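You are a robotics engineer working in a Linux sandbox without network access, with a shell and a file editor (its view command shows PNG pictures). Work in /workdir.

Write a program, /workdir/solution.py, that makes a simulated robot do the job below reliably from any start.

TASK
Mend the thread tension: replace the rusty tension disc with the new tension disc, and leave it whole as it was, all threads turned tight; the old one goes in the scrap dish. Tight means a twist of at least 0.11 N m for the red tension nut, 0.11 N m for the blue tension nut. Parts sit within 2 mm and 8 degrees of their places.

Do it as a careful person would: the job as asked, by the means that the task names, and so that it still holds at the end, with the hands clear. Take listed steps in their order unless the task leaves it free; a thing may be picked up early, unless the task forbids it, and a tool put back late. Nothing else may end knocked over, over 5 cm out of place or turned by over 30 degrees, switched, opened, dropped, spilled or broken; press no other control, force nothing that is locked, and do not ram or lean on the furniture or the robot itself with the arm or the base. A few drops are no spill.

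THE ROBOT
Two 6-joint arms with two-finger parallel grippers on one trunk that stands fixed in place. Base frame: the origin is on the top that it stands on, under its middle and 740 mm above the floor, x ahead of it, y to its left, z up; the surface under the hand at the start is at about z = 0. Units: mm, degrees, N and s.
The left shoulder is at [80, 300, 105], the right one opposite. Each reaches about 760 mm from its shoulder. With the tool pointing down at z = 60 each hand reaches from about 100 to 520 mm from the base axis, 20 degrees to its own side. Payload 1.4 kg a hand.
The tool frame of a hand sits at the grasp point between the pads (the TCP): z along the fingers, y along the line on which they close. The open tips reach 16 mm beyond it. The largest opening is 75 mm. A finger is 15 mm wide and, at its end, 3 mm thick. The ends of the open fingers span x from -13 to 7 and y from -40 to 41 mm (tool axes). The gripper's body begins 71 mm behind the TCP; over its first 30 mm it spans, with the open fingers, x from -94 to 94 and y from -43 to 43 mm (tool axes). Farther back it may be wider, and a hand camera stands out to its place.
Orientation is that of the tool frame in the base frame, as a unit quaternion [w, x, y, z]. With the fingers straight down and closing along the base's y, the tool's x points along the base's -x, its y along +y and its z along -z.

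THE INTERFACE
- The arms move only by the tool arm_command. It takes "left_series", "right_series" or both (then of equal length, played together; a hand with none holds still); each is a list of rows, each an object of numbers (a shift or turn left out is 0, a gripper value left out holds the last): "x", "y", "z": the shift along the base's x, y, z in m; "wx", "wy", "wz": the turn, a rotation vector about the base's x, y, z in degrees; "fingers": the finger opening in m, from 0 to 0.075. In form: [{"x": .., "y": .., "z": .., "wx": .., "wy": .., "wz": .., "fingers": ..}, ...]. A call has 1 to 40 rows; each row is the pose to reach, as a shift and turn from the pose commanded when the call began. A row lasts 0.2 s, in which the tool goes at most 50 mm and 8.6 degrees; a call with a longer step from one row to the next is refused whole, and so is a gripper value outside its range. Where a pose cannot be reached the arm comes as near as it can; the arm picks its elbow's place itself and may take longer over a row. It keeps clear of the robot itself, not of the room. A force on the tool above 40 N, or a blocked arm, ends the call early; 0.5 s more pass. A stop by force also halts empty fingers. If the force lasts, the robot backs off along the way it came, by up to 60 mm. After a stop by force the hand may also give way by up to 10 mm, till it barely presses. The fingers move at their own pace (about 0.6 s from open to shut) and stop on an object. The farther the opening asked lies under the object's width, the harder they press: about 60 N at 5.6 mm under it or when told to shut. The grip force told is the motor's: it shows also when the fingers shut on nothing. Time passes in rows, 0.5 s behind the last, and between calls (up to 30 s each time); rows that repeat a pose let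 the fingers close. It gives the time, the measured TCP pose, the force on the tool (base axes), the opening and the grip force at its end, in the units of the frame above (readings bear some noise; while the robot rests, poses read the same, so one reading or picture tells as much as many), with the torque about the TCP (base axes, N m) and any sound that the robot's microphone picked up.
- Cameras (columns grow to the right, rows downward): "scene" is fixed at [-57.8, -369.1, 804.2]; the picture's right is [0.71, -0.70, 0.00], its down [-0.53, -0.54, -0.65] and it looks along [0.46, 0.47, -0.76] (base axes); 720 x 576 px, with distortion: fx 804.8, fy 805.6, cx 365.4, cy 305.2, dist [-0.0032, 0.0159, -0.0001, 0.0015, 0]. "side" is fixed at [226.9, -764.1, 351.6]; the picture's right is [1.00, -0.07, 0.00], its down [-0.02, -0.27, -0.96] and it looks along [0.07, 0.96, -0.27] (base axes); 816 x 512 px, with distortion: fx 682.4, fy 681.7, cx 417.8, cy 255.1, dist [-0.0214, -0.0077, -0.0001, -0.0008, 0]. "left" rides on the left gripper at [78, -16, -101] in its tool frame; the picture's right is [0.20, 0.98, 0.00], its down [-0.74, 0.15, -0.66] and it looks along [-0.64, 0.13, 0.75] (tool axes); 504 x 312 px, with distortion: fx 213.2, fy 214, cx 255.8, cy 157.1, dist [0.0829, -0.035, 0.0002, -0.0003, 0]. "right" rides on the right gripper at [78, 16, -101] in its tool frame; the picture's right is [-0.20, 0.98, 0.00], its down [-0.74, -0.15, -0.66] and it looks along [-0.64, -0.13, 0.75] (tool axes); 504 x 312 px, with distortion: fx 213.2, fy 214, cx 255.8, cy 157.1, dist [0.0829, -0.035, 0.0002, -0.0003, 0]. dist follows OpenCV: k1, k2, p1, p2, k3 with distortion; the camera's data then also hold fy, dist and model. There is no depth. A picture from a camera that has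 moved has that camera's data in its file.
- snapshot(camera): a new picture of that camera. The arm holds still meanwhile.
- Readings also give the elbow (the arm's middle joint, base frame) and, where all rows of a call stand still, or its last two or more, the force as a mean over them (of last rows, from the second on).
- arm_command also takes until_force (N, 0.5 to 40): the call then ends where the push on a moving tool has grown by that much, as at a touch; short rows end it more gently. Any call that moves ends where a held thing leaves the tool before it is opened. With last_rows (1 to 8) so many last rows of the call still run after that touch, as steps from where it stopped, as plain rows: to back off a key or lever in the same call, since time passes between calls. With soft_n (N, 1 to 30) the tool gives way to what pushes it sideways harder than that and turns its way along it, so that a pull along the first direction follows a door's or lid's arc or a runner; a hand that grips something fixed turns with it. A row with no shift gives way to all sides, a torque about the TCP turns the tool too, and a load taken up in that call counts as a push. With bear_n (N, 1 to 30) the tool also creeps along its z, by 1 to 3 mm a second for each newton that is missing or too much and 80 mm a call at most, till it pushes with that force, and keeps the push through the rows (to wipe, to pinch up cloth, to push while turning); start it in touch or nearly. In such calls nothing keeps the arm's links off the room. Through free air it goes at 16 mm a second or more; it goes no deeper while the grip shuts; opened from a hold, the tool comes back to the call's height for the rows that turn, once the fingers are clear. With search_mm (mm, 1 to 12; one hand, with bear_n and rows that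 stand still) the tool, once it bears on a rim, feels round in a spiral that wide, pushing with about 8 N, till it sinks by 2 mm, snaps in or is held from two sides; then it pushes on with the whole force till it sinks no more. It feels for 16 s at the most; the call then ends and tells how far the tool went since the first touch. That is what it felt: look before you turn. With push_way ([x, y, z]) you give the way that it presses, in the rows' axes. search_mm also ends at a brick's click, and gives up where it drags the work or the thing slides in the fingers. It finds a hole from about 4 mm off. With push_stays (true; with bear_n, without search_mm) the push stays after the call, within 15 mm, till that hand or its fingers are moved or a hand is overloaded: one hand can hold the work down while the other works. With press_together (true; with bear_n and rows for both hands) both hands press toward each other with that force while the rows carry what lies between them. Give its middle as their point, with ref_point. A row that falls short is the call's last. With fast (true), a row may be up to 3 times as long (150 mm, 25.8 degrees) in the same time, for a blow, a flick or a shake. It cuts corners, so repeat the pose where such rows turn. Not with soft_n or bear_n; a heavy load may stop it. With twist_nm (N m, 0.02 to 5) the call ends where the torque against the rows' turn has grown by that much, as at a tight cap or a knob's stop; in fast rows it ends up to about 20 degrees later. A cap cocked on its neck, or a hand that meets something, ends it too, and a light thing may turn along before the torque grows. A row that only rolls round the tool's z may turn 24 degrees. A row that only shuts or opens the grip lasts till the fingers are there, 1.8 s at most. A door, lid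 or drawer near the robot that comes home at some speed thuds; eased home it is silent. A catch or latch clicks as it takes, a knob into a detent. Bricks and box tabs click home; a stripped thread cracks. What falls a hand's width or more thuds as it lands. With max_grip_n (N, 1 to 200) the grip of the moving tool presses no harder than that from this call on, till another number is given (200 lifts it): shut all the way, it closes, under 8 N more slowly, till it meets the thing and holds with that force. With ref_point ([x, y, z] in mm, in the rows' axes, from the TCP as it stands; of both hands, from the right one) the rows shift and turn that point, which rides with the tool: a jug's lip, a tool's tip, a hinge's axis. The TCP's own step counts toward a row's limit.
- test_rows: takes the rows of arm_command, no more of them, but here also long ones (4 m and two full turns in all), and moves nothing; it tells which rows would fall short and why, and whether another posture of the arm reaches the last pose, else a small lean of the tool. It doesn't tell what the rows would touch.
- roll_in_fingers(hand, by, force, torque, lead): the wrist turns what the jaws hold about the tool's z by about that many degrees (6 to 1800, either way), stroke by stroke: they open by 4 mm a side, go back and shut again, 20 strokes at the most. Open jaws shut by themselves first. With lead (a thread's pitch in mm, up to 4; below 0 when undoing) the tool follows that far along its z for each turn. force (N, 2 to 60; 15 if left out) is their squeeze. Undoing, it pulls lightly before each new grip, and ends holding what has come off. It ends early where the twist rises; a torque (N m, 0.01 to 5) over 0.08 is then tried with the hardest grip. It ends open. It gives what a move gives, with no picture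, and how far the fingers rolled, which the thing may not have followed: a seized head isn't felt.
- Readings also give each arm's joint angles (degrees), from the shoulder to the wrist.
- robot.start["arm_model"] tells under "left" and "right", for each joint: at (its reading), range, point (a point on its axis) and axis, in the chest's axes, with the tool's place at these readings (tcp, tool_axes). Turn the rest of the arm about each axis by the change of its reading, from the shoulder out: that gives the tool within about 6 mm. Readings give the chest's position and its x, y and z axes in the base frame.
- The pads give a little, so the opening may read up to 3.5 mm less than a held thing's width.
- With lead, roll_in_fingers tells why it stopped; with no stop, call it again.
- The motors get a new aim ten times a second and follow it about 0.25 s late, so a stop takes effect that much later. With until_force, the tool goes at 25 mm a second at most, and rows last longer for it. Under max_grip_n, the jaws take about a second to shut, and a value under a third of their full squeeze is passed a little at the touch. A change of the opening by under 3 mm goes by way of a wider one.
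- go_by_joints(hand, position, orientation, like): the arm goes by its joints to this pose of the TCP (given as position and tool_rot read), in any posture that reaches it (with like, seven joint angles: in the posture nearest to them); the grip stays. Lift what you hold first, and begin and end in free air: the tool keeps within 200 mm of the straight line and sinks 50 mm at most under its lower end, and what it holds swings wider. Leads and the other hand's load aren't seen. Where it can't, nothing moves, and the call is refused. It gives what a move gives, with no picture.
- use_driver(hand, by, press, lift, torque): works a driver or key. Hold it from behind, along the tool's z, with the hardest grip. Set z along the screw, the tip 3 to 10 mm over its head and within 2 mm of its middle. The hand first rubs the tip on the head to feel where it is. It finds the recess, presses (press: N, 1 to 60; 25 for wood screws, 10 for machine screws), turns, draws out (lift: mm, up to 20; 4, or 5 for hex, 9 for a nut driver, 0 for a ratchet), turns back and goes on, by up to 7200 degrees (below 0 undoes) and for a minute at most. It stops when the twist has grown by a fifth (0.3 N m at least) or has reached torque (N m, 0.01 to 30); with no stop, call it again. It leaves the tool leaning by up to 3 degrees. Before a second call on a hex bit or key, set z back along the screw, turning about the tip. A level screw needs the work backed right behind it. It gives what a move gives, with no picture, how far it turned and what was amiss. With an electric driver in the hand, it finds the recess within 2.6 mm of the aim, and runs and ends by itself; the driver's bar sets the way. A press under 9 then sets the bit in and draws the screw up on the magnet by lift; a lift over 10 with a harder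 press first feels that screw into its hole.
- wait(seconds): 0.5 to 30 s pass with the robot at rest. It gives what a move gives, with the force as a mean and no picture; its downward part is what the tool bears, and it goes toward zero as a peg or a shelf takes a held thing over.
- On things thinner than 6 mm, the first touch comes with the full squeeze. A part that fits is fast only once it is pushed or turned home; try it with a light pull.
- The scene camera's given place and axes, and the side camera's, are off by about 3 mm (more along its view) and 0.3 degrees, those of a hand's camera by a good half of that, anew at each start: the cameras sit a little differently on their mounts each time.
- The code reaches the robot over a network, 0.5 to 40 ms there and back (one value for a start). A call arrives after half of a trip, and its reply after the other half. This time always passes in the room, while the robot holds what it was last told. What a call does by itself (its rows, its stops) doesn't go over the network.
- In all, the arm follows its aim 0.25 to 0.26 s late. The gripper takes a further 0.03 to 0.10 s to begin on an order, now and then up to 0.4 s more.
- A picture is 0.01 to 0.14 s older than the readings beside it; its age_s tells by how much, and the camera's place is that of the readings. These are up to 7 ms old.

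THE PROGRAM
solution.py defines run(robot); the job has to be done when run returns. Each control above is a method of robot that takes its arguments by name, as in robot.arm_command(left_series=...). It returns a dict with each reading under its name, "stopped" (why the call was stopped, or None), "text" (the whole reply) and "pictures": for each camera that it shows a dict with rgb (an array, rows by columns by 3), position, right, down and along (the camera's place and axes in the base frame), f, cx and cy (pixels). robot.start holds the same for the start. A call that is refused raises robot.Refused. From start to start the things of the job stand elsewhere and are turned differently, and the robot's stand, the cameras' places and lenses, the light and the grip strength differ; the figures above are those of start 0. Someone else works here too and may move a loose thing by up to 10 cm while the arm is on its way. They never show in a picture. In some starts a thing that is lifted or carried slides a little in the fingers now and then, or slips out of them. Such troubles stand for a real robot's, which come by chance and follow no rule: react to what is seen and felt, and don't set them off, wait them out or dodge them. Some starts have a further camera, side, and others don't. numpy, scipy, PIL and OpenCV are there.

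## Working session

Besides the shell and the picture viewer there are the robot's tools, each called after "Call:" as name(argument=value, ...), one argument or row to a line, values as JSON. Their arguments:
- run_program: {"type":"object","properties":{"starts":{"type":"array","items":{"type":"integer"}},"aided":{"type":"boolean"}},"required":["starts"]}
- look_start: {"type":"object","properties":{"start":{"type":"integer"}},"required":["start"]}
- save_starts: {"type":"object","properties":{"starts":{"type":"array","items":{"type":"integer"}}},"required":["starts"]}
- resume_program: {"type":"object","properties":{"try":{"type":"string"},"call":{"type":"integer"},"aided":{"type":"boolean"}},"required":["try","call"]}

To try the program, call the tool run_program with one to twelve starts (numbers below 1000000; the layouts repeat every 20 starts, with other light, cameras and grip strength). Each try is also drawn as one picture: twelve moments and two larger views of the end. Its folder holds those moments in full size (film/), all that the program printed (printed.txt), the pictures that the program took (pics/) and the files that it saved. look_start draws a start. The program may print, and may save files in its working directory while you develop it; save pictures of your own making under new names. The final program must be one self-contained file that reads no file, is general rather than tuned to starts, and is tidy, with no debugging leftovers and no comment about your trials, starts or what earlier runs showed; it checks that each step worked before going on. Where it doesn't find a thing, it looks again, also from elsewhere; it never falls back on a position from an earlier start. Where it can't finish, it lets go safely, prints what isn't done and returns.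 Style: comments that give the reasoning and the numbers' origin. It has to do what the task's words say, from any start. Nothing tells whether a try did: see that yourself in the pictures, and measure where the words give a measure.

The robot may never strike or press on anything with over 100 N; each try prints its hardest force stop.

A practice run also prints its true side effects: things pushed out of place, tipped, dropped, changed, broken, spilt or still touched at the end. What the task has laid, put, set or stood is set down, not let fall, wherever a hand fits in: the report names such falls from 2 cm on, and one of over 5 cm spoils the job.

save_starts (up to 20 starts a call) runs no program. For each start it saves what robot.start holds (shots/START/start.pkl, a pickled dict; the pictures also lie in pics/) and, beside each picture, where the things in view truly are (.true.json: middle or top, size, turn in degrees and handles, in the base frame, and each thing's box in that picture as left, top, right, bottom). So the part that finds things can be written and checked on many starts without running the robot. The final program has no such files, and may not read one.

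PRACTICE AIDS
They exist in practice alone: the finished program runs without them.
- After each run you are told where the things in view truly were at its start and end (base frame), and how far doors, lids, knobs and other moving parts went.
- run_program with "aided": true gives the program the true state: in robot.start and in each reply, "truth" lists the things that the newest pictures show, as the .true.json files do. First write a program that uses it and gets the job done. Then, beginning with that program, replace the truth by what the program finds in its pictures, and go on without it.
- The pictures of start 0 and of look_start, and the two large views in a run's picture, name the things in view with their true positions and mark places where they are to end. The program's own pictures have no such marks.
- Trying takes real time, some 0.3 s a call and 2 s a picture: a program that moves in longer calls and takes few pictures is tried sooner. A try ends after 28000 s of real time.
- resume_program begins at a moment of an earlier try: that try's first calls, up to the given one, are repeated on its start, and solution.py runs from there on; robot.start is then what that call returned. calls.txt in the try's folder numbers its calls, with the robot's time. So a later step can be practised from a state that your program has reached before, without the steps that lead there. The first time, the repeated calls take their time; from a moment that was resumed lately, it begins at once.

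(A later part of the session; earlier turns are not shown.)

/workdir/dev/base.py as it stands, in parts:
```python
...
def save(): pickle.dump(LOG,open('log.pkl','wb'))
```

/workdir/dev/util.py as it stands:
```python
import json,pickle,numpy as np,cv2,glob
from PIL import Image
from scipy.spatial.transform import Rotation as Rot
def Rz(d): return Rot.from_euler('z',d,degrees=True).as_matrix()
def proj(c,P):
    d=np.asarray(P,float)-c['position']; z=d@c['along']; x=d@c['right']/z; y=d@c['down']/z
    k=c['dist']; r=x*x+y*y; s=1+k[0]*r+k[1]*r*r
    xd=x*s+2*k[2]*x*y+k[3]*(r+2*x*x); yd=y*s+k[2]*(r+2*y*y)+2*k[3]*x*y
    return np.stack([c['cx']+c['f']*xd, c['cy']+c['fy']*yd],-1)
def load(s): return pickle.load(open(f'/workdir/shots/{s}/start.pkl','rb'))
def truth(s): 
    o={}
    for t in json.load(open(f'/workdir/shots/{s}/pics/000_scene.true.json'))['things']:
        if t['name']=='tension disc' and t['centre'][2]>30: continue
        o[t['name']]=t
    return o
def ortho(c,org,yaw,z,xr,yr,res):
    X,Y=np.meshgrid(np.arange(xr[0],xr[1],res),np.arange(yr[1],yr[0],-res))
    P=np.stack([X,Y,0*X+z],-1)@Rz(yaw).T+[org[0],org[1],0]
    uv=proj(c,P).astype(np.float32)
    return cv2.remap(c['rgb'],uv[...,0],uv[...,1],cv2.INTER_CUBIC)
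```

View /tmp/a.png

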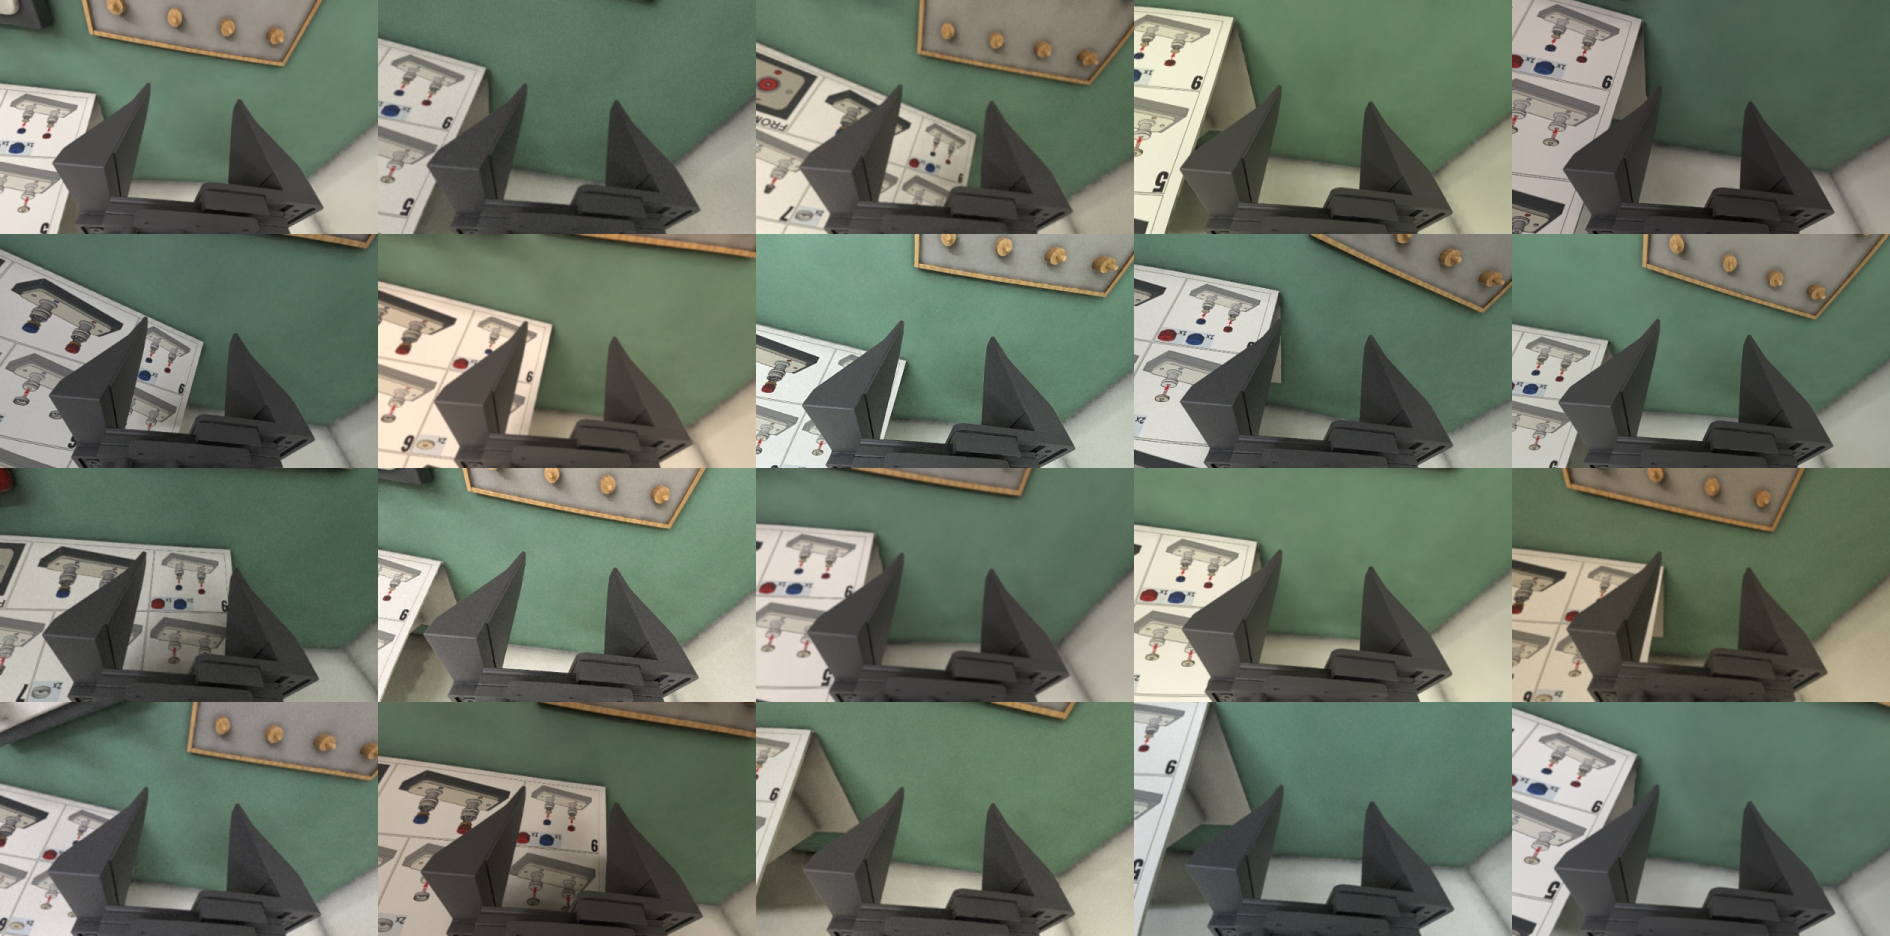

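```bash
cd /workdir; cat > dev/vis0.py <<'E'
import numpy as np, cv2
from scipy.spatial.transform import Rotation as Rot
def expm(w): return cv2.Rodrigues(np.asarray(w,float))[0]
def project(c,X):
    z=np.maximum(X[...,2],1e-3); x=X[...,0]/z; y=X[...,1]/z
    k=c['dist']; r=np.minimum(x*x+y*y,2.5); s=1+k[0]*r+k[1]*r*r
    return np.stack([c['cx']+c['f']*(x*s+2*k[2]*x*y+k[3]*(r+2*x*x)), c['cy']+c['fy']*(y*s+k[2]*(r+2*y*y)+2*k[3]*x*y)],-1)
G=dict(pl=88.,pw=38.,pr=12.,zp=26.,zb=22.,bl=100.,bw=50.,dx=45.,dy=-28.,dr=5.,zd=26.,px=45.,py=0.,nr=12.3,n0=94.,n1=107.,
       tl=125.,tw=70.,il=120.,iw=65.,zr=8.,zf=3.,gx=30.,gy=35.,sr=8.,zs=20.,qr=2.6,zq=31.)
def ring(c,r,n):
    a=(np.arange(n)+.5)*2*np.pi/n; N=np.c_[np.cos(a),np.sin(a)]; return np.array(c)+r*N,N
def rrect(l,w,r,nl,nw,nc,gap=0):
    P=[];N=[]
    for s in (1,-1):
        t=np.linspace(-1,1,nl); P.append(np.c_[t*(l-r-gap-1),0*t+s*w]); N.append(np.tile([0,s],(nl,1)))
        t=np.linspace(-1,1,nw); P.append(np.c_[0*t+s*l,t*(w-r-gap-1)]); N.append(np.tile([s,0],(nw,1)))
    if nc:
        p,n=ring((0,0),r,4*nc); P.append(p+np.sign(n)*[l-r,w-r]); N.append(n)
    return np.vstack(P),np.vstack(N).astype(float)
def prism(PN,z0,z1,eye):
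    P,N=PN; face=((eye[:2]-P)*N).sum(1)>0
    return np.c_[P,np.where(face,z0,z1)],np.c_[-N[:,1],N[:,0],0*face],np.c_[N,0*face]
def sides(c,r,z0,z1,eye,n):
    d=eye[:2]-np.array(c); a=np.arctan2(d[1],d[0]); b=np.arccos(min(1,r/np.hypot(*d)))
    N=np.repeat([[np.cos(a+b),np.sin(a+b),0],[np.cos(a-b),np.sin(a-b),0]],n,0)
    z=np.tile(z0+(z1-z0)*(np.arange(n)+.5)/n,2)
    return N*r+np.c_[0*z+c[0],0*z+c[1],z],np.tile([0,0,1.],(2*n,1)),N
CH=dict(lum=[.33,.34,.33],red=[1,-1,0],blue=[-1,0,1],wood=[1,0,-1],dark=[.5,-1,.5],unwood=[-1,0,1],rim=[1,-.5,-.5])
def block(g,eye,nut=True):
    E=[('plate','lum',prism(rrect(g['pl'],g['pw'],g['pr'],50,18,6),g['zb'],g['zp'],eye),-1),
       ('base','dark',prism(rrect(g['bl'],g['bw'],0,40,20,0,3),0,g['zb'],eye),-1)]
    occ=[]
    for s,col in((-1,'red'),(1,'blue')):
        E.append((col+'dot',col,prism(ring((s*g['dx'],g['dy']),g['dr'],20),g['zd'],g['zd'],eye),-1))
        c=(s*g['px'],g['py'])
        occ+=[(c,17.5,26,75),(c,12,75,93),((s*45+0,30),5,26,58)]
        if nut or s>0:
            occ.append((c,13.5,92,107))
            E.append((col+'nut',col,prism(ring(c,g['nr'],36),g['n0'],g['n1'],eye),len(occ)-1))
            E.append((col+'nut',col,sides(c,g['nr'],g['n0'],g['n1'],eye,3),len(occ)-1))
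    return E,occ
def tray(g,eye,full=(3,)):
    E=[('outer','rim',prism(rrect(g['tl'],g['tw'],0,60,34,0,3),0,g['zr'],eye),-1)]
    E.append(('inner','unwood',prism(rrect(g['il'],g['iw'],0,60,34,0,8),g['zr'],g['zf'],eye),-1))
    occ=[]
    for k in range(8):
        c=((2*(k%4)-3)*g['gx'],(2*(k//4)-1)*g['gy'])
        if k in full: occ.append((c,17.5,19,32)); occ.append((c,9,3,20)); continue
        occ.append((c,9,3,20)); occ.append((c,3.8,20,32)); i=len(occ)-2
        E.append(('peg','wood',prism(ring(c,g['sr'],20),g['zf'],g['zs'],eye),i))
        E.append(('peg','wood',sides(c,g['sr'],g['zf'],g['zs'],eye,4),i))
        E.append(('pin','wood',sides(c,g['qr'],g['zq']-5,g['zq']-1,eye,2),i+1))
        p=prism(ring(c,g['qr'],10),g['zs'],g['zq'],eye)
        E.append(('pintop','wood',p,i+1))
    return E,occ
def hidden(P,eye,cyl):
    c,r,z0,z1=cyl; d=eye-P
    t0=np.clip((z0-P[:,2])/d[:,2],-1e3,1); t1=np.clip((z1-P[:,2])/d[:,2],-1e3,1)
    lo,hi=np.minimum(t0,t1),np.maximum(t0,t1)
    t=np.clip(((np.array(c)-P[:,:2])*d[:,:2]).sum(1)/(d[:,:2]**2).sum(1),lo,hi)
    return np.linalg.norm(P[:,:2]+t[:,None]*d[:,:2]-c,axis=1)<r
def flat(model,g,eye):
    E,occ=model(g,eye)
    P,T,N=[np.vstack([e[2][i] for e in E]) for i in range(3)]
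    n=[len(e[2][0]) for e in E]
    return P,T,N,np.repeat([CH[e[1]] for e in E],n,0),np.repeat([e[0] for e in E],n),np.repeat([e[3] for e in E],n),occ
def balance(c):
    im=c['rgb'].astype(np.float32); f=np.median(im[285:305,170:290].reshape(-1,3),0)
    return im*(f.mean()/f)
def measure(c,im,R,t,model,g,L,mask=None):
    """R,t: camera axes (columns) and place in the model's frame"""
    P,T,N,C,name,own,occ=flat(model,g,t)
    X=(P-t)@R; u=project(c,X); d=project(c,X+.1*T@R)-u; o=project(c,X+.1*N@R)-u
    n=np.c_[d[:,1],-d[:,0]]/np.maximum(np.linalg.norm(d,axis=1),1e-9)[:,None]; n*=np.sign((n*o).sum(1))[:,None]
    h,w=im.shape[:2]
    ok=(X[:,2]>20)&(u[:,0]>4)&(u[:,0]<w-5)&(u[:,1]>4)&(u[:,1]<h-5)&(np.hypot(X[:,0],X[:,1])<1.45*X[:,2])
    for i,cyl in enumerate(occ): ok&=~(hidden(P,t,cyl)&(own!=i))
    if mask is not None: ok&=~mask[np.clip(u[:,1].astype(int),0,h-1),np.clip(u[:,0].astype(int),0,w-1)]
    s=np.arange(-L-2,L+2.01,.5); S=(u[:,None]+s[None,:,None]*n[:,None]).astype(np.float32)
    tt=np.c_[-n[:,1],n[:,0]].astype(np.float32)[:,None]
    v=sum(cv2.remap(im,*np.moveaxis(S+k*tt,-1,0).astype(np.float32),cv2.INTER_LINEAR,borderMode=cv2.BORDER_REPLICATE) for k in(-.8,0,.8))/3
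    v=(v*C[:,None]).sum(-1)
    gr=(v[:,:-4]+v[:,1:-3]-v[:,3:-1]-v[:,4:])/2; s=s[2:-2]
    k=np.clip(np.argmax(gr[:,1:-1]*(1-.3*(s[1:-1]/(L+1))**2),1)+1,1,len(s)-2); i=np.arange(len(k))
    a,b,cc=gr[i,k-1],gr[i,k],gr[i,k+1]
    off=s[k]+.5*np.clip(.5*(a-cc)/np.minimum(a-2*b+cc,-1e-6),-1,1)
    vis=ok.copy()
    ok&=(b>5)&(b>=a)&(b>=cc)
    return dict(ok=ok,vis=vis,P=P,m=u+off[:,None]*n,n=n,name=name,b=b,u=u,off=off)
def fit(c,im,R,t,model,g,Ls=(10,6,4,3,2,2),mask=None):
    for L in Ls:
        M=measure(c,im,R,t,model,g,L,mask); ok=M['ok']; P,m,n=M['P'][ok],M['m'][ok],M['n'][ok]
        if ok.sum()<20: return R,t,None
        w0=np.minimum(M['b'][ok]/20,1)**2
        for it in range(4):
            X=(P-t)@R; u=project(c,X); r=((m-u)*n).sum(1)
            A=np.stack([((project(c,X+.01*e)-u)*n).sum(1)/.01 for e in np.eye(3)],1)
            J=np.c_[-A,np.cross(A,X)]
            w=w0/(1+(r/(L/(3+2*it)+.1))**2)
            d=np.linalg.solve(J.T@(J*w[:,None])+np.diag([1e-3]*3+[10]*3),J.T@(w*r))
            t=t+R@d[:3]; R=R@expm(d[3:])
    M['r']=r; M['H']=J.T@(J*w[:,None]); M['good']=(np.abs(r)<.7).sum()/M['vis'].sum()
    return R,t,M
def coarse(c,im,R,t,model,g,mask=None,span=8):
    P,T,N,C,name,own,occ=flat(model,g,t); best=(-1e9,R)
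    sm=cv2.GaussianBlur(im,(0,0),2)
    X=(P-t)@R; u=project(c,X); d=project(c,X+.1*T@R)-u; o=project(c,X+.1*N@R)-u
    n=np.c_[d[:,1],-d[:,0]]/np.maximum(np.linalg.norm(d,axis=1),1e-9)[:,None]; n*=np.sign((n*o).sum(1))[:,None]
    a=np.radians(np.arange(-span,span+.1,1)); W=np.array([(x,y,z) for x in a for y in a for z in a[::2]])
    Rs=Rot.from_rotvec(W).as_matrix(); U=project(c,np.einsum('pj,kji->kpi',X,Rs))
    f=lambda U:(cv2.remap(sm,*np.moveaxis(U,-1,0).astype(np.float32),cv2.INTER_LINEAR,borderMode=cv2.BORDER_REPLICATE)*C).sum(-1)
    ins=(U[...,0]>0)&(U[...,0]<504)&(U[...,1]>0)&(U[...,1]<312)
    sc=(np.clip(f(U-2.5*n)-f(U+2.5*n),-20,20)*ins).sum(1)
    return R@Rs[np.argmax(sc)]
def draw(c,M,k=2):
    im=cv2.resize(c['rgb'],None,fx=k,fy=k,interpolation=cv2.INTER_CUBIC)
    if M is None: return im
    for u,ok,v,off in zip(M['u'],M['ok'],M['vis'],M['off']):
        if v: cv2.circle(im,tuple(int(x) for x in ((u+.5)*k-.5)*8),8,(0,255,0) if ok and abs(off)<.7 else (255,0,255),-1,cv2.LINE_AA,3)
    return im
E
cat > /tmp/t.py <<'E'
import sys; sys.path.insert(0,'/workdir/dev')
from util import *
from vis0 import *
mask=np.zeros((312,504),np.uint8)
cv2.fillPoly(mask,[np.array([(203,103),(62,212),(90,312),(430,312),(440,270),(318,122),(298,240),(178,258)])],1); mask=mask>0
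out=[];ims=[]
for run,s in(('003_start13',13),('002_start0',0)):
    T=truth(s); lg=pickle.load(open(f'runs/{run}/log.pkl','rb')); last=None
    for e in lg:
        if e[0]=='go': last=e[4]
        if e[0]!='snap': continue
        c=e[4]['pictures']['left']; im=balance(c); Rc=np.c_[c['right'],c['down'],c['along']]; Rc=Rot.from_matrix(Rc).as_matrix()
        for nm,model in(('block',block),('tray',tray)):
            b=T['tension block'] if nm=='block' else T['tension disc']; Ro=Rz(b['yaw']); o=np.r_[b['centre'][:2],0]
            if nm=='tray': o=o-Ro@[90,-35,0]
            R,t=Ro.T@Rc,Ro.T@(c['position']-o)
            if measure(c,im,R,t,model,G,2,mask)['vis'].sum()<110: continue
            R1=coarse(c,im,R,t,model,G,mask)
            R1,t1,M=fit(c,im,R1,t,model,G,mask=mask)
            if M is None: continue
            print(s,nm,M['vis'].sum(),round(M['good'],2),(Ro@(t1-t)).round(1),Rot.from_matrix(Ro@R1@Rc.T).as_rotvec(degrees=True).round(2))
            out.append(dict(s=s,nm=nm,c=c,R=R1,t=t1,Ro=Ro,o=o,last=last,good=M['good'])); ims.append(draw(c,M))
pickle.dump(out,open('/tmp/fits.pkl','wb'))
Image.fromarray(np.vstack([np.hstack([ims[i][:420],ims[j][:420]]) for i,j in((2,4),(7,12),(15,18))])).save('/tmp/a.png')
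E
time python3 /tmp/t.py
```

```text
13 tray 181 0.73 [17.6  1.2 -1.4] [ 1.5   1.32 -0.56]
13 tray 283 0.6 [-1.5 -7.2 -5.5] [ 3.1  -2.94 -0.45]
13 tray 322 0.38 [ 0.8  2.9 -4.2] [ 1.05 -2.15 -1.06]
13 block 125 0.53 [-4.5 -4.  -3.6] [ 1.   -3.99  0.21]
13 tray 258 0.4 [ 1.  -1.4 -1. ] [ 0.83 -2.26 -1.28]
13 block 218 0.54 [-8.9 -3.3  1.9] [ 1.85 -4.92  0.25]
13 tray 322 0.43 [-1.7 -6.9 -3.3] [ 0.65 -3.62 -0.35]
13 block 215 0.49 [-10.   -2.5  -0.1] [ 1.77 -5.37  0.25]
13 tray 327 0.43 [-2.2 -6.5 -3.9] [ 0.61 -3.73 -0.38]
13 tray 441 0.47 [-0.7  2.2 -2.4] [ 1.05 -2.33 -0.84]
13 tray 310 0.45 [ 0.4 -3.8 -2.8] [ 1.41 -2.43 -0.33]
13 block 144 0.45 [ -7.8  -2.1 -11.3] [-1.3  -3.59  1.55]
13 tray 165 0.46 [ -4.  -10.7  -1.9] [ 1.63 -4.16 -0.37]
13 tray 410 0.38 [ 0.6 -1.4  1. ] [ 0.87 -2.21 -0.38]
13 block 290 0.46 [-5.6  4.5 -1. ] [ 1.52 -3.37  1.16]
13 tray 257 0.41 [-8.1 -7.5  2.3] [ 3.03 -4.31  1.69]
13 block 294 0.53 [ -1.9 -13.4  -2.8] [ 1.41 -3.76  0.13]
13 tray 213 0.61 [21.  -0.9  8.4] [-1.3   1.6  -0.66]
13 block 249 0.68 [ -2.1 -15.6  -4.7] [ 0.13 -3.33  0.48]
13 tray 65 0.72 [11.7  3.9  1.8] [-4.14 -0.93  0.36]
13 block 238 0.66 [ -2.3 -14.7  -4.5] [-0.06 -3.22  0.45]
13 tray 68 0.71 [ 6.8  2.  -1.6] [-3.89 -1.95  0.34]
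13 block 256 0.61 [ -0.7 -12.9  -6.4] [ 0.02 -2.85 -0.08]
13 tray 196 0.54 [  6.3 -11.9   5. ] [-0.8  -1.03  0.09]
13 block 260 0.54 [-1.4 -9.  -5.8] [-0.19 -3.   -0.16]
13 tray 491 0.61 [-1.9 -8.2 -1.6] [-0.38 -2.83 -0.73]
13 block 220 0.54 [-0.6 -8.2 -7.1] [-0.43 -3.36  0.24]
13 tray 451 0.57 [-3.2 -8.1 -7.4] [-0.02 -3.68 -0.34]
13 block 175 0.61 [ -2.  -15.4  -4.1] [ 1.13 -3.28  0.98]
13 tray 128 0.49 [-2.2  5.8 10.7] [-4.19 -2.24 -1.38]
13 block 277 0.52 [ -5.6 -18.1  -2.8] [ 0.29 -3.95  0.26]
13 block 287 0.52 [ -9.7 -18.5   2.3] [ 0.18 -4.49 -0.03]
13 block 184 0.53 [ -3.3 -16.7   1.9] [ 0.32 -2.68  1.23]
13 block 133 0.52 [ -5.5 -18.4   6. ] [ 0.26 -2.38  2.54]
13 tray 87 0.55 [  3.2 -17.1  13.1] [-0.55 -0.55  1.21]
13 block 239 0.68 [ -4.6 -14.1  -4.3] [-0.41 -3.71  0.14]
13 tray 67 0.72 [6.4 0.5 0.4] [-3.79 -1.79 -0.03]
13 block 238 0.69 [ -3.8 -13.7  -4.2] [-0.4  -3.62  0.37]
13 tray 66 0.64 [8.8 3.8 0.8] [-4.42 -1.39  0.27]
13 block 240 0.52 [ -2.1 -15.6  -4.5] [-0.11 -3.11  0.39]
13 tray 60 0.72 [13.1  3.9  6.7] [-4.82 -0.09  0.46]
13 block 230 0.57 [ -3.7 -15.2  -4.2] [-0.19 -3.33  0.14]
13 tray 63 0.7 [7.  4.  1.8] [-4.58 -1.46 -0.22]
13 block 239 0.67 [ -2.8 -15.   -4.9] [-0.09 -3.2   0.11]
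13 tray 70 0.69 [ 6.4  1.6 -0.2] [-3.95 -1.72 -0.12]
13 block 238 0.65 [ -1.8 -14.8  -4.7] [ 0.02 -3.24  0.49]
13 tray 68 0.75 [ 8.1  3.  -0.8] [-4.1  -1.75  0.31]
13 block 244 0.64 [ -2.3 -15.3  -4.3] [ 0.03 -3.27  0.54]
13 tray 75 0.8 [ 47.4 -56.1  67.1] [ 4.64 10.91  2.82]
13 block 239 0.63 [ -1.9 -14.8  -4.8] [-0.08 -3.21  0.36]
13 tray 64 0.72 [14.   4.5  5.3] [-4.65 -0.02  0.32]
13 block 233 0.64 [ -2.3 -14.9  -4.8] [-0.05 -3.28  0.27]
13 tray 70 0.66 [ 6.8  2.8 -0.9] [-4.15 -1.88  0.01]
13 block 233 0.66 [ -2.2 -14.9  -4.8] [-0.03 -3.21  0.34]
13 tray 71 0.72 [6.3 4.9 0.2] [-4.67 -1.91  0.05]
13 block 235 0.66 [ -2.3 -15.1  -4.9] [ 0.03 -3.25  0.24]
13 tray 108 0.61 [ 6.1 -7.8  8.3] [-2.19 -0.73  0.24]
13 block 228 0.64 [ -2.  -14.5  -5.3] [-0.12 -3.3   0.3 ]
13 tray 82 0.72 [ 6.7  3.  -0.3] [-4.22 -1.91 -0.04]
13 block 236 0.65 [ -2.4 -15.1  -4.6] [-0.01 -3.28  0.41]
13 block 239 0.64 [ -2.8 -15.3  -4.9] [-0.   -3.37  0.34]
13 tray 69 0.72 [ 7.5  4.5 -0.3] [-4.56 -1.69  0.07]
13 block 241 0.68 [ -3.7 -15.1  -4.6] [-0.11 -3.62  0.18]
13 tray 104 0.62 [ 5.9 -6.8  7.8] [-2.41 -0.91  0.11]
13 block 240 0.64 [ -2.9 -14.2  -4.9] [-0.15 -3.45  0.18]
13 tray 81 0.65 [ 6.   3.2 -1.6] [-4.14 -2.11 -0.03]
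13 block 234 0.65 [ -2.6 -14.9  -4.8] [ 0.   -3.29  0.27]
13 tray 61 0.67 [10.3  1.4  3.4] [-3.95 -0.81  0.32]
13 block 234 0.67 [ -2.2 -15.2  -4.6] [-0.04 -3.23  0.31]
13 tray 64 0.69 [7.7 3.  0. ] [-4.3  -1.64  0.09]
13 block 244 0.65 [ -2.4 -15.2  -4.8] [ 0.04 -3.16  0.33]
13 block 236 0.63 [ -2.2 -15.2  -4.9] [ 0.06 -3.33  0.35]
13 tray 62 0.74 [11.6  4.2  4.6] [-4.64 -0.62  0.31]
13 block 238 0.63 [ -4.  -14.5  -4.6] [-0.13 -3.68  0.23]
13 tray 69 0.72 [ 6.3  3.8 -1.4] [-4.3  -2.02 -0.07]
13 block 240 0.62 [ -2.8 -14.6  -4.6] [-0.18 -3.31  0.2 ]
13 tray 70 0.7 [ 6.1  4.4 -0.5] [-4.54 -1.99 -0.1 ]
13 block 237 0.6 [ -2.1 -14.8  -5. ] [-0.07 -3.15  0.27]
13 tray 82 0.61 [6.5 2.  0.7] [-3.94 -1.71 -0.05]
13 block 239 0.65 [ -2.7 -14.7  -4.4] [-0.13 -3.24  0.38]
13 tray 74 0.68 [6.4 3.4 0.8] [-4.35 -1.77  0.15]
13 block 241 0.62 [ -3.5 -14.6  -4.6] [-0.18 -3.35  0.28]
13 tray 69 0.68 [6.  4.9 0.1] [-4.68 -1.82 -0.01]
0 tray 367 0.54 [  4.8 -10.1  -2.9] [ 3.92  0.55 -1.33]
0 tray 413 0.41 [ 1.7 -4.2 -1.8] [ 2.83  0.34 -1.93]
0 block 123 0.39 [-1.8 -7.9 -4.3] [ 5.07 -1.48 -0.7 ]
0 tray 458 0.5 [ 4.1 -1.2 -0.7] [ 2.58 -0.06 -1.68]
0 tray 451 0.53 [ 3.3 -1.8 -1.5] [ 2.68 -0.32 -1.68]
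0 block 184 0.59 [ 3.2 -7.1 -2.2] [ 3.61 -0.46 -1.37]
0 tray 426 0.56 [ 6.3 -2.2 -0.4] [ 2.36 -0.22 -1.69]
0 block 201 0.68 [ 3.  -3.7 -2.4] [ 2.81 -0.7  -1.83]
0 tray 397 0.52 [ 8.  -2.3  0.2] [ 2.21 -0.08 -1.61]
0 block 193 0.58 [ 3.9 -6.3 -3.7] [ 3.51 -0.26 -1.43]
0 tray 369 0.51 [ 8.9 -4.5  0.2] [ 2.68  0.4  -1.49]
0 block 245 0.53 [ 3.8 -7.9  1.3] [ 3.83 -0.75 -1.43]
0 tray 147 0.7 [ 63.7 -28.8  31.4] [ 7.33 13.88 -0.18]
0 block 233 0.43 [ 0.5 -7.6 10.1] [ 4.15 -1.59 -1.59]
0 block 257 0.63 [  1.7 -10.3  -1.2] [ 3.73 -1.29 -1.81]
0 block 229 0.68 [  1.9 -10.9   2.2] [ 3.66 -1.85 -1.42]
real	0m49.037s
user	0m43.851s
sys	0m5.578s
```

View /tmp/a.png

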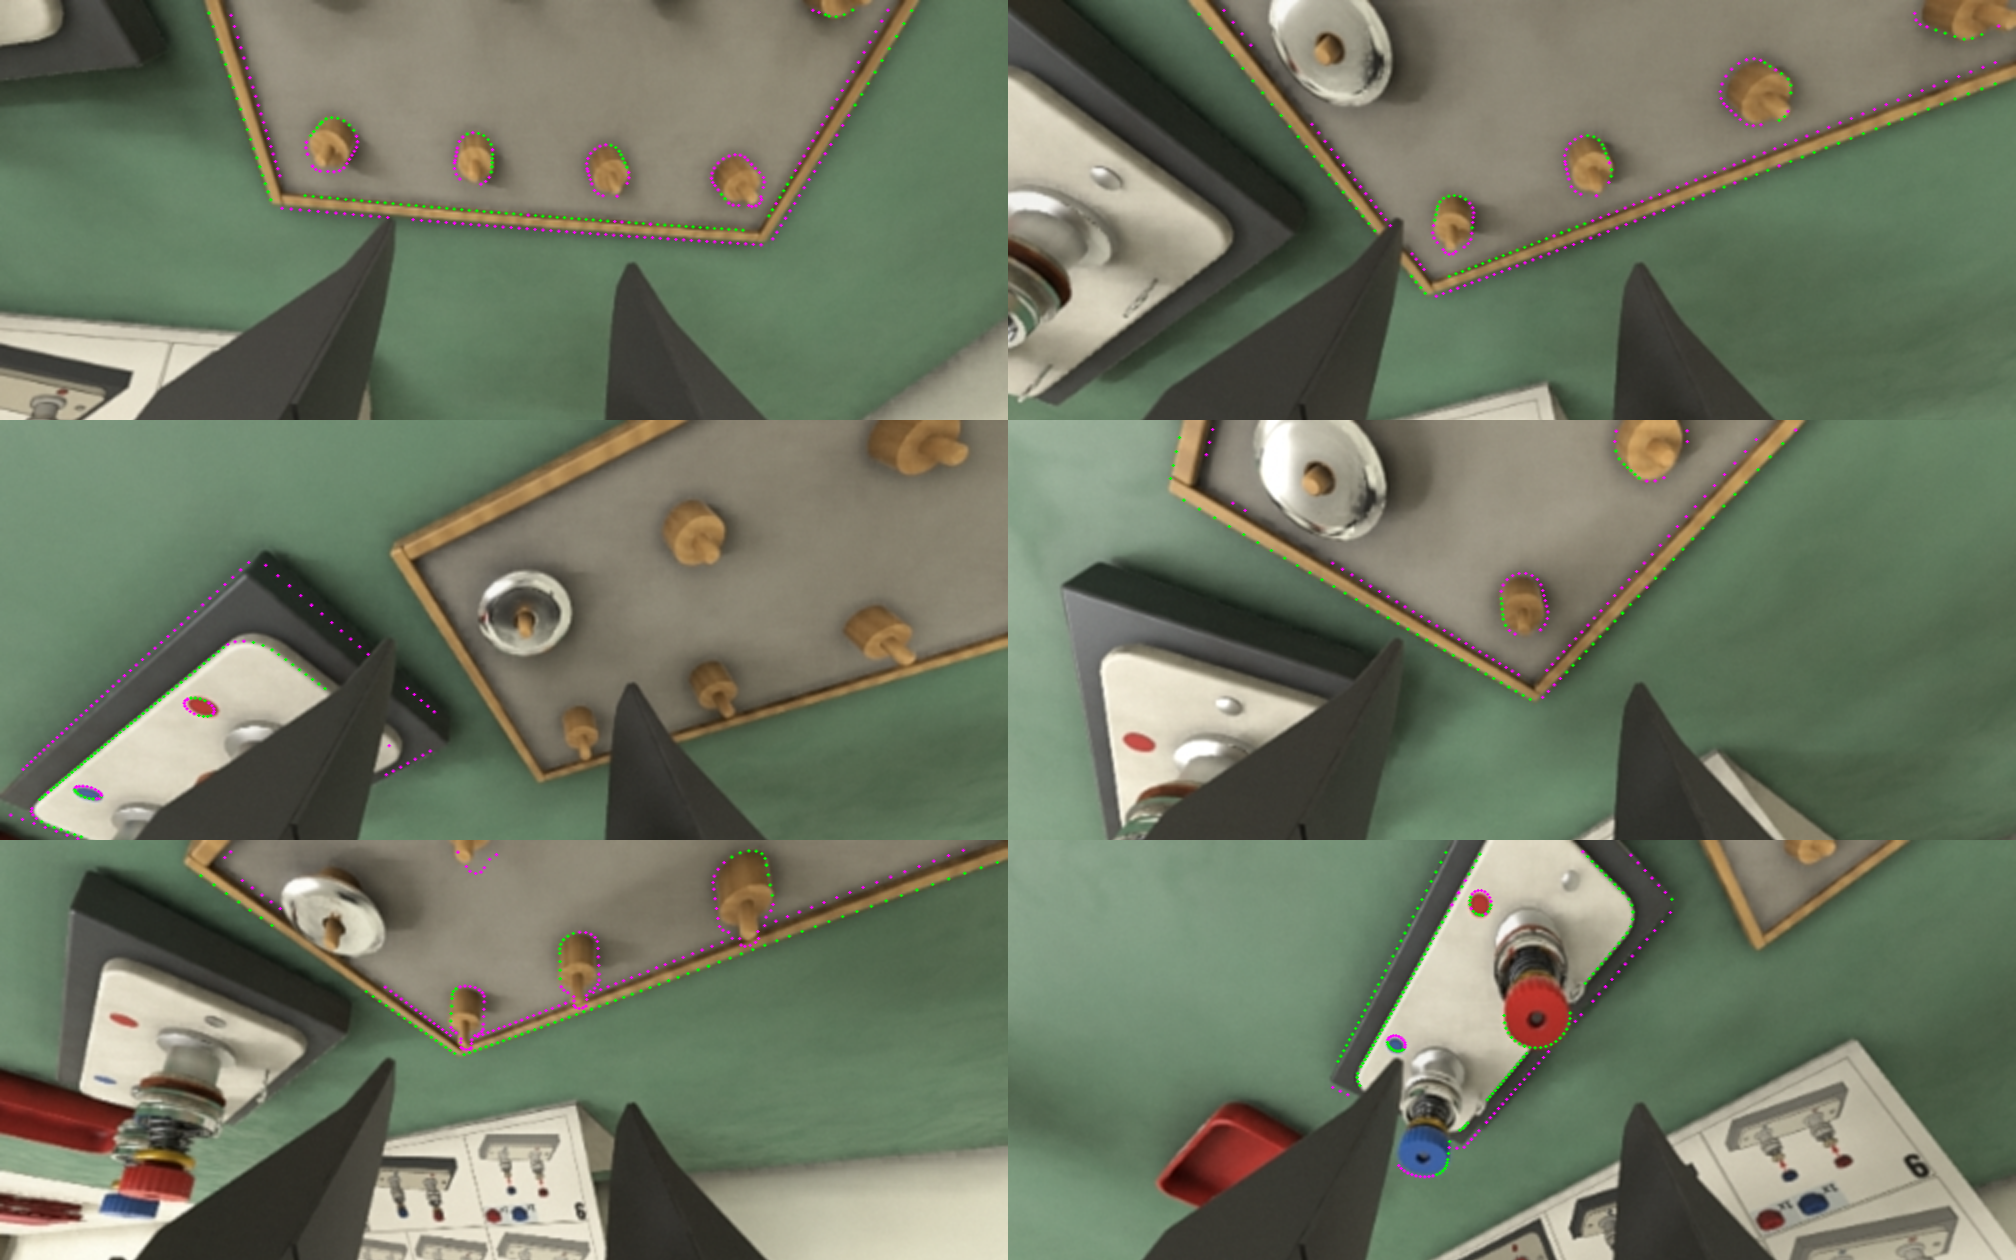

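```bash
cd /workdir; cat > dev/ba.py <<'E'
import sys; sys.path.insert(0,'/workdir/dev')
from util import *
from vis0 import *
import scipy.sparse as sp
mask=np.zeros((312,504),np.uint8)
cv2.fillPoly(mask,[np.array([(203,103),(62,212),(90,312),(430,312),(440,270),(318,122),(298,240),(178,258)])],1); mask=mask>0
F=pickle.load(open('/tmp/fits.pkl','rb'))
views={}
for f in F: views.setdefault(f['c']['rgb'].tobytes()[:3000],[]).append(f)
V=[]
obj={}
for fs in views.values():
    f=max(fs,key=lambda f:f['nm']=='block' and f['good']>.55) if len(fs)>1 else fs[0]
    V.append(dict(s=f['s'],c=f['c'],im=balance(f['c']),R=f['Ro']@f['R'],t=f['Ro']@f['t']+f['o'],last=f['last']))
    for f in fs: obj[(f['s'],f['nm'])]=np.r_[f['o'][:2],np.degrees(np.arctan2(f['Ro'][1,0],f['Ro'][0,0]))]
V=[v for i,v in enumerate(V) if v['s']==0 or i<24]
g=dict(G); free=[k for k in g if k not in('px','py')]
g['zb']=21
okeys=[k for k in obj if k[1]=='tray']
models=dict(block=block,tray=tray)
for it,L in enumerate([6,5,4,4,3,3,2,2,2,2]):
    rows=[];rhs=[];names=[]
    nx=6*len(V)+3*len(okeys)+len(free)
    for vi,v in enumerate(V):
        for nm,model in models.items():
            o=obj[(v['s'],nm)]; Ro=Rz(o[2]); R,t=Ro.T@v['R'],Ro.T@(v['t']-[o[0],o[1],0]); c=v['c']
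            M=measure(c,v['im'],R,t,model,g,L,mask); ok=M['ok']
            if ok.sum()<10: continue
            P,m,n=M['P'][ok],M['m'][ok],M['n'][ok]
            X=(P-t)@R; u=project(c,X); r=((m-u)*n).sum(1)
            A=np.stack([((project(c,X+.01*e)-u)*n).sum(1)/.01 for e in np.eye(3)],1)
            J=np.zeros((len(r),nx)); J[:,6*vi:6*vi+6]=np.c_[-A,np.cross(A,X)]
            Am=A@R.T
            if nm=='tray':
                k=6*len(V)+3*okeys.index((v['s'],nm)); J[:,k:k+2]=(Am@Ro.T)[:,:2]; J[:,k+2]=(Am*np.cross([0,0,1],P)).sum(1)*np.pi/180
            for j,k in enumerate(free):
                g2=dict(g); g2[k]+=1e-3; dP=(flat(model,g2,t)[0][ok]-P)/1e-3; dP[np.abs(dP).max(1)>10]=0
                J[:,nx-len(free)+j]=(Am*dP).sum(1)
            w=np.sqrt(np.minimum(M['b'][ok]/20,1)**2/(1+(r/(L/5))**2))
            rows.append(J*w[:,None]); rhs.append(r*w); names+=list(zip(M['name'][ok],r))
    J=np.vstack(rows); r=np.concatenate(rhs); Hh=J.T@J+1e-2*np.eye(nx); d=np.linalg.solve(Hh,J.T@r)
    for vi,v in enumerate(V): v['t']=v['t']+v['R']@d[6*vi:6*vi+3]; v['R']=v['R']@expm(d[6*vi+3:6*vi+6])
    for j,k in enumerate(okeys): obj[k]=obj[k]+d[6*len(V)+3*j:][:3]
    for j,k in enumerate(free): g[k]+=d[nx-len(free)+j]
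    print(it,r.std().round(3))
sd=np.sqrt(np.diag(np.linalg.inv(Hh)))[-len(free):]*r.std()
print({k:(round(float(g[k]),2),round(float(s),2)) for k,s in zip(free,sd)})
for k in set(n for n,_ in names): x=np.array([r for n,r in names if n==k]); print(k,len(x),np.median(x).round(2),(1.48*np.median(np.abs(x))).round(2))
print(obj)
for v in V:
    c=v['c']; Rc=Rot.from_matrix(np.c_[c['right'],c['down'],c['along']]).as_matrix()
    print(v['s'],np.array(v['last']['left_joint angles']),(v['t']-c['position']).round(1),Rot.from_matrix(v['R']@Rc.T).as_rotvec(degrees=True).round(2))
pickle.dump((V,obj,g),open('/tmp/ba.pkl','wb'))
E
time python3 dev/ba.py
```

```text
0 0.637
1 0.355
2 0.267
3 0.239
4 0.199
5 0.191
6 0.153
7 0.149
8 0.146
9 0.145
{'pl': (87.66, 0.02), 'pw': (37.73, 0.01), 'pr': (12.31, 0.03), 'zp': (27.73, 0.05), 'zb': (21.82, 0.05), 'bl': (98.04, 0.06), 'bw': (48.84, 0.02), 'dx': (44.87, 0.01), 'dy': (-27.84, 0.01), 'dr': (4.61, 0.01), 'zd': (28.86, 0.05), 'nr': (12.07, 0.01), 'n0': (95.34, 0.08), 'n1': (105.06, 0.05), 'tl': (124.5, 0.04), 'tw': (69.69, 0.02), 'il': (119.96, 0.04), 'iw': (65.0, 0.02), 'zr': (8.76, 0.05), 'zf': (6.08, 0.04), 'gx': (29.9, 0.01), 'gy': (34.85, 0.01), 'sr': (7.37, 0.0), 'zs': (18.94, 0.04), 'qr': (2.24, 0.01), 'zq': (29.91, 0.05)}
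base 944 -0.07 0.5
peg 2485 -0.01 0.24
pin 90 0.14 0.23
reddot 448 0.04 0.13
bluedot 274 -0.14 0.24
bluenut 485 -0.0 0.2
rednut 455 0.01 0.18
plate 2321 0.01 0.1
inner 2318 0.02 0.16
outer 2368 -0.0 0.12
pintop 283 -0.1 0.3
{(13, 'tray'): array([256.72190018, 292.45750156, -84.42602132]), (13, 'block'): array([262.,  38., -74.]), (0, 'tray'): array([319.96429237, 302.27743124, -89.99788493]), (0, 'block'): array([340.,  38., -90.])}
13 [ 0.6 10.1  0.  85.9 83.6 89.9  0.5] [-5.  -4.8 -6. ] [ 2.6  -3.63  0.22]
13 [ 0.2  3.4  0.  93.3 83.3 89.9  0.2] [-3.6 -5.2 -5.9] [ 2.54 -3.32 -0.08]
13 [  4.    1.2   0.  109.2  69.9  89.9   3.8] [-3.9 -4.5 -6.3] [ 2.37 -3.63  0.2 ]
13 [ 16.8   2.6   0.  113.6  63.   89.9 -12.7] [-4.  -6.9 -4.4] [ 1.46 -4.09  0.28]
13 [ 29.9  -5.    0.  120.9  63.7  89.7  -0.4] [-3.5 -9.4 -5.8] [ 0.66 -4.34  0.21]
13 [ 29.9  -4.9   0.  123.7  60.8  89.7  -0.4] [-3.6 -9.1 -6. ] [ 0.66 -4.31  0.18]
13 [  5.1 -10.    0.  126.1  63.5  90.2  34.6] [-4.1 -3.4 -6.3] [ 2.17 -3.64 -0.14]
13 [ 18.2   7.2   0.  111.8  61.3  90.   18.9] [-3.6 -5.9 -6.8] [ 1.58 -4.11  0.24]
13 [ 26.7   7.    0.  112.1  61.   90.  -32.5] [-4.4 -9.8 -2. ] [ 1.07 -4.06  0.22]
13 [ 13.4 -23.3   0.  130.5  54.4  97.3  21.4] [-2.1 -5.6 -2.5] [ 1.44 -3.75  0.6 ]
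13 [  4.4 -31.3   0.  136.6  49.8  73.5 -31.7] [-3.6 -5.1  1.5] [ 2.06 -3.64  1.15]
13 [34.6  6.   0.  90.4 83.2 89.8  4.3] [ -3.7 -10.4  -6.9] [ 0.41 -4.3   0.24]
13 [48.8 13.1  0.  81.8 84.8 89.9 -0.3] [ -5.6 -13.1  -7.5] [-0.51 -4.38  0.3 ]
13 [48.9 13.3  0.  85.9 80.7 89.9 -0.3] [ -5.8 -13.3  -7.1] [-0.45 -4.32  0.29]
13 [45.6 12.9  0.  87.4 80.1 89.9 25. ] [ -5.8 -12.3  -8.6] [-0.15 -4.36 -0.14]
13 [41.8  8.7  0.  92.2 79.6 89.9 57.1] [ -6.  -10.3  -7.6] [ 0.14 -4.32 -0.19]
13 [43.1 15.7  0.  83.2 80.7 89.9 58.9] [ -4.  -10.   -7.9] [ 0.07 -4.32  0.21]
13 [44.  24.1  0.  69.2 86.2 90.  24.9] [ -4.3 -11.6  -8.6] [-0.01 -4.37  0.32]
13 [ 52.7  12.9   0.   87.1  80.5  89.9 -26.6] [ -6.5 -15.2  -4.4] [-0.51 -4.21  0.32]
13 [ 56.2   9.4   0.   91.3  79.7  90.  -53.2] [ -8.9 -15.8  -0.2] [-0.67 -4.11  0.27]
13 [ 49.2  -4.8   0.  104.6  60.6  89.3  -1.4] [ -5.9 -13.9  -2.8] [-0.55 -4.07  0.73]
13 [ 53.9 -11.3   0.  111.8  54.3 105.9  29.8] [ -4.  -13.7  -2.2] [-0.88 -3.88  1.08]
13 [49.4 12.8  0.  86.7 80.3 90.1 -0.6] [ -6.7 -13.5  -7.5] [-0.59 -4.53 -0.01]
13 [49.7 12.8  0.  86.7 80.2 90.2 -0.6] [ -5.9 -13.3  -7.2] [-0.55 -4.4   0.27]
0 [ 0.5 12.8  0.  80.  87.5 89.7  0.4] [-0.2 -3.6 -2.4] [ 2.79 -0.15 -1.77]
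0 [ 0.3  9.1  0.  95.6 75.4 89.9  0.3] [-0.7 -4.2 -2.2] [ 2.74 -0.13 -1.9 ]
0 [ 16.    9.3   0.  105.4  64.2  89.8  16.1] [-0.2 -3.1 -3.7] [ 2.94 -1.   -1.58]
0 [ 17.1   7.9   0.  114.3  58.   89.8  17.1] [ 0.2 -3.4 -4.1] [ 2.98 -1.07 -1.62]
0 [24.9 18.   0.  75.  86.5 89.8 25. ] [-0.2 -4.1 -5.2] [ 2.87 -1.5  -1.6 ]
0 [27.9 21.4  0.  70.6 87.5 89.8 28. ] [ 0.1 -4.2 -5.9] [ 2.86 -1.65 -1.59]
0 [28.  21.3  0.  78.9 79.8 89.8 28.1] [ 0.1 -4.2 -5.7] [ 2.95 -1.51 -1.64]
0 [32.1 22.   0.  77.8 79.8 89.7 -7.3] [ 0.6 -5.7 -1.8] [ 3.   -1.85 -1.51]
0 [ 36.4  20.4   0.   80.8  79.4  89.7 -43.1] [-0.1 -8.2  2.1] [ 3.01 -2.08 -1.49]
0 [33.3 30.2  0.  61.3 87.5 89.7 -0.5] [-0.8 -7.4 -3.3] [ 2.88 -2.04 -1.85]
0 [ 42.9  30.7   0.   60.7  87.8  89.6 -29.9] [ 0.  -8.7  0.2] [ 3.   -2.43 -1.42]
real	0m29.959s
user	0m30.602s
sys	0m0.465s
```

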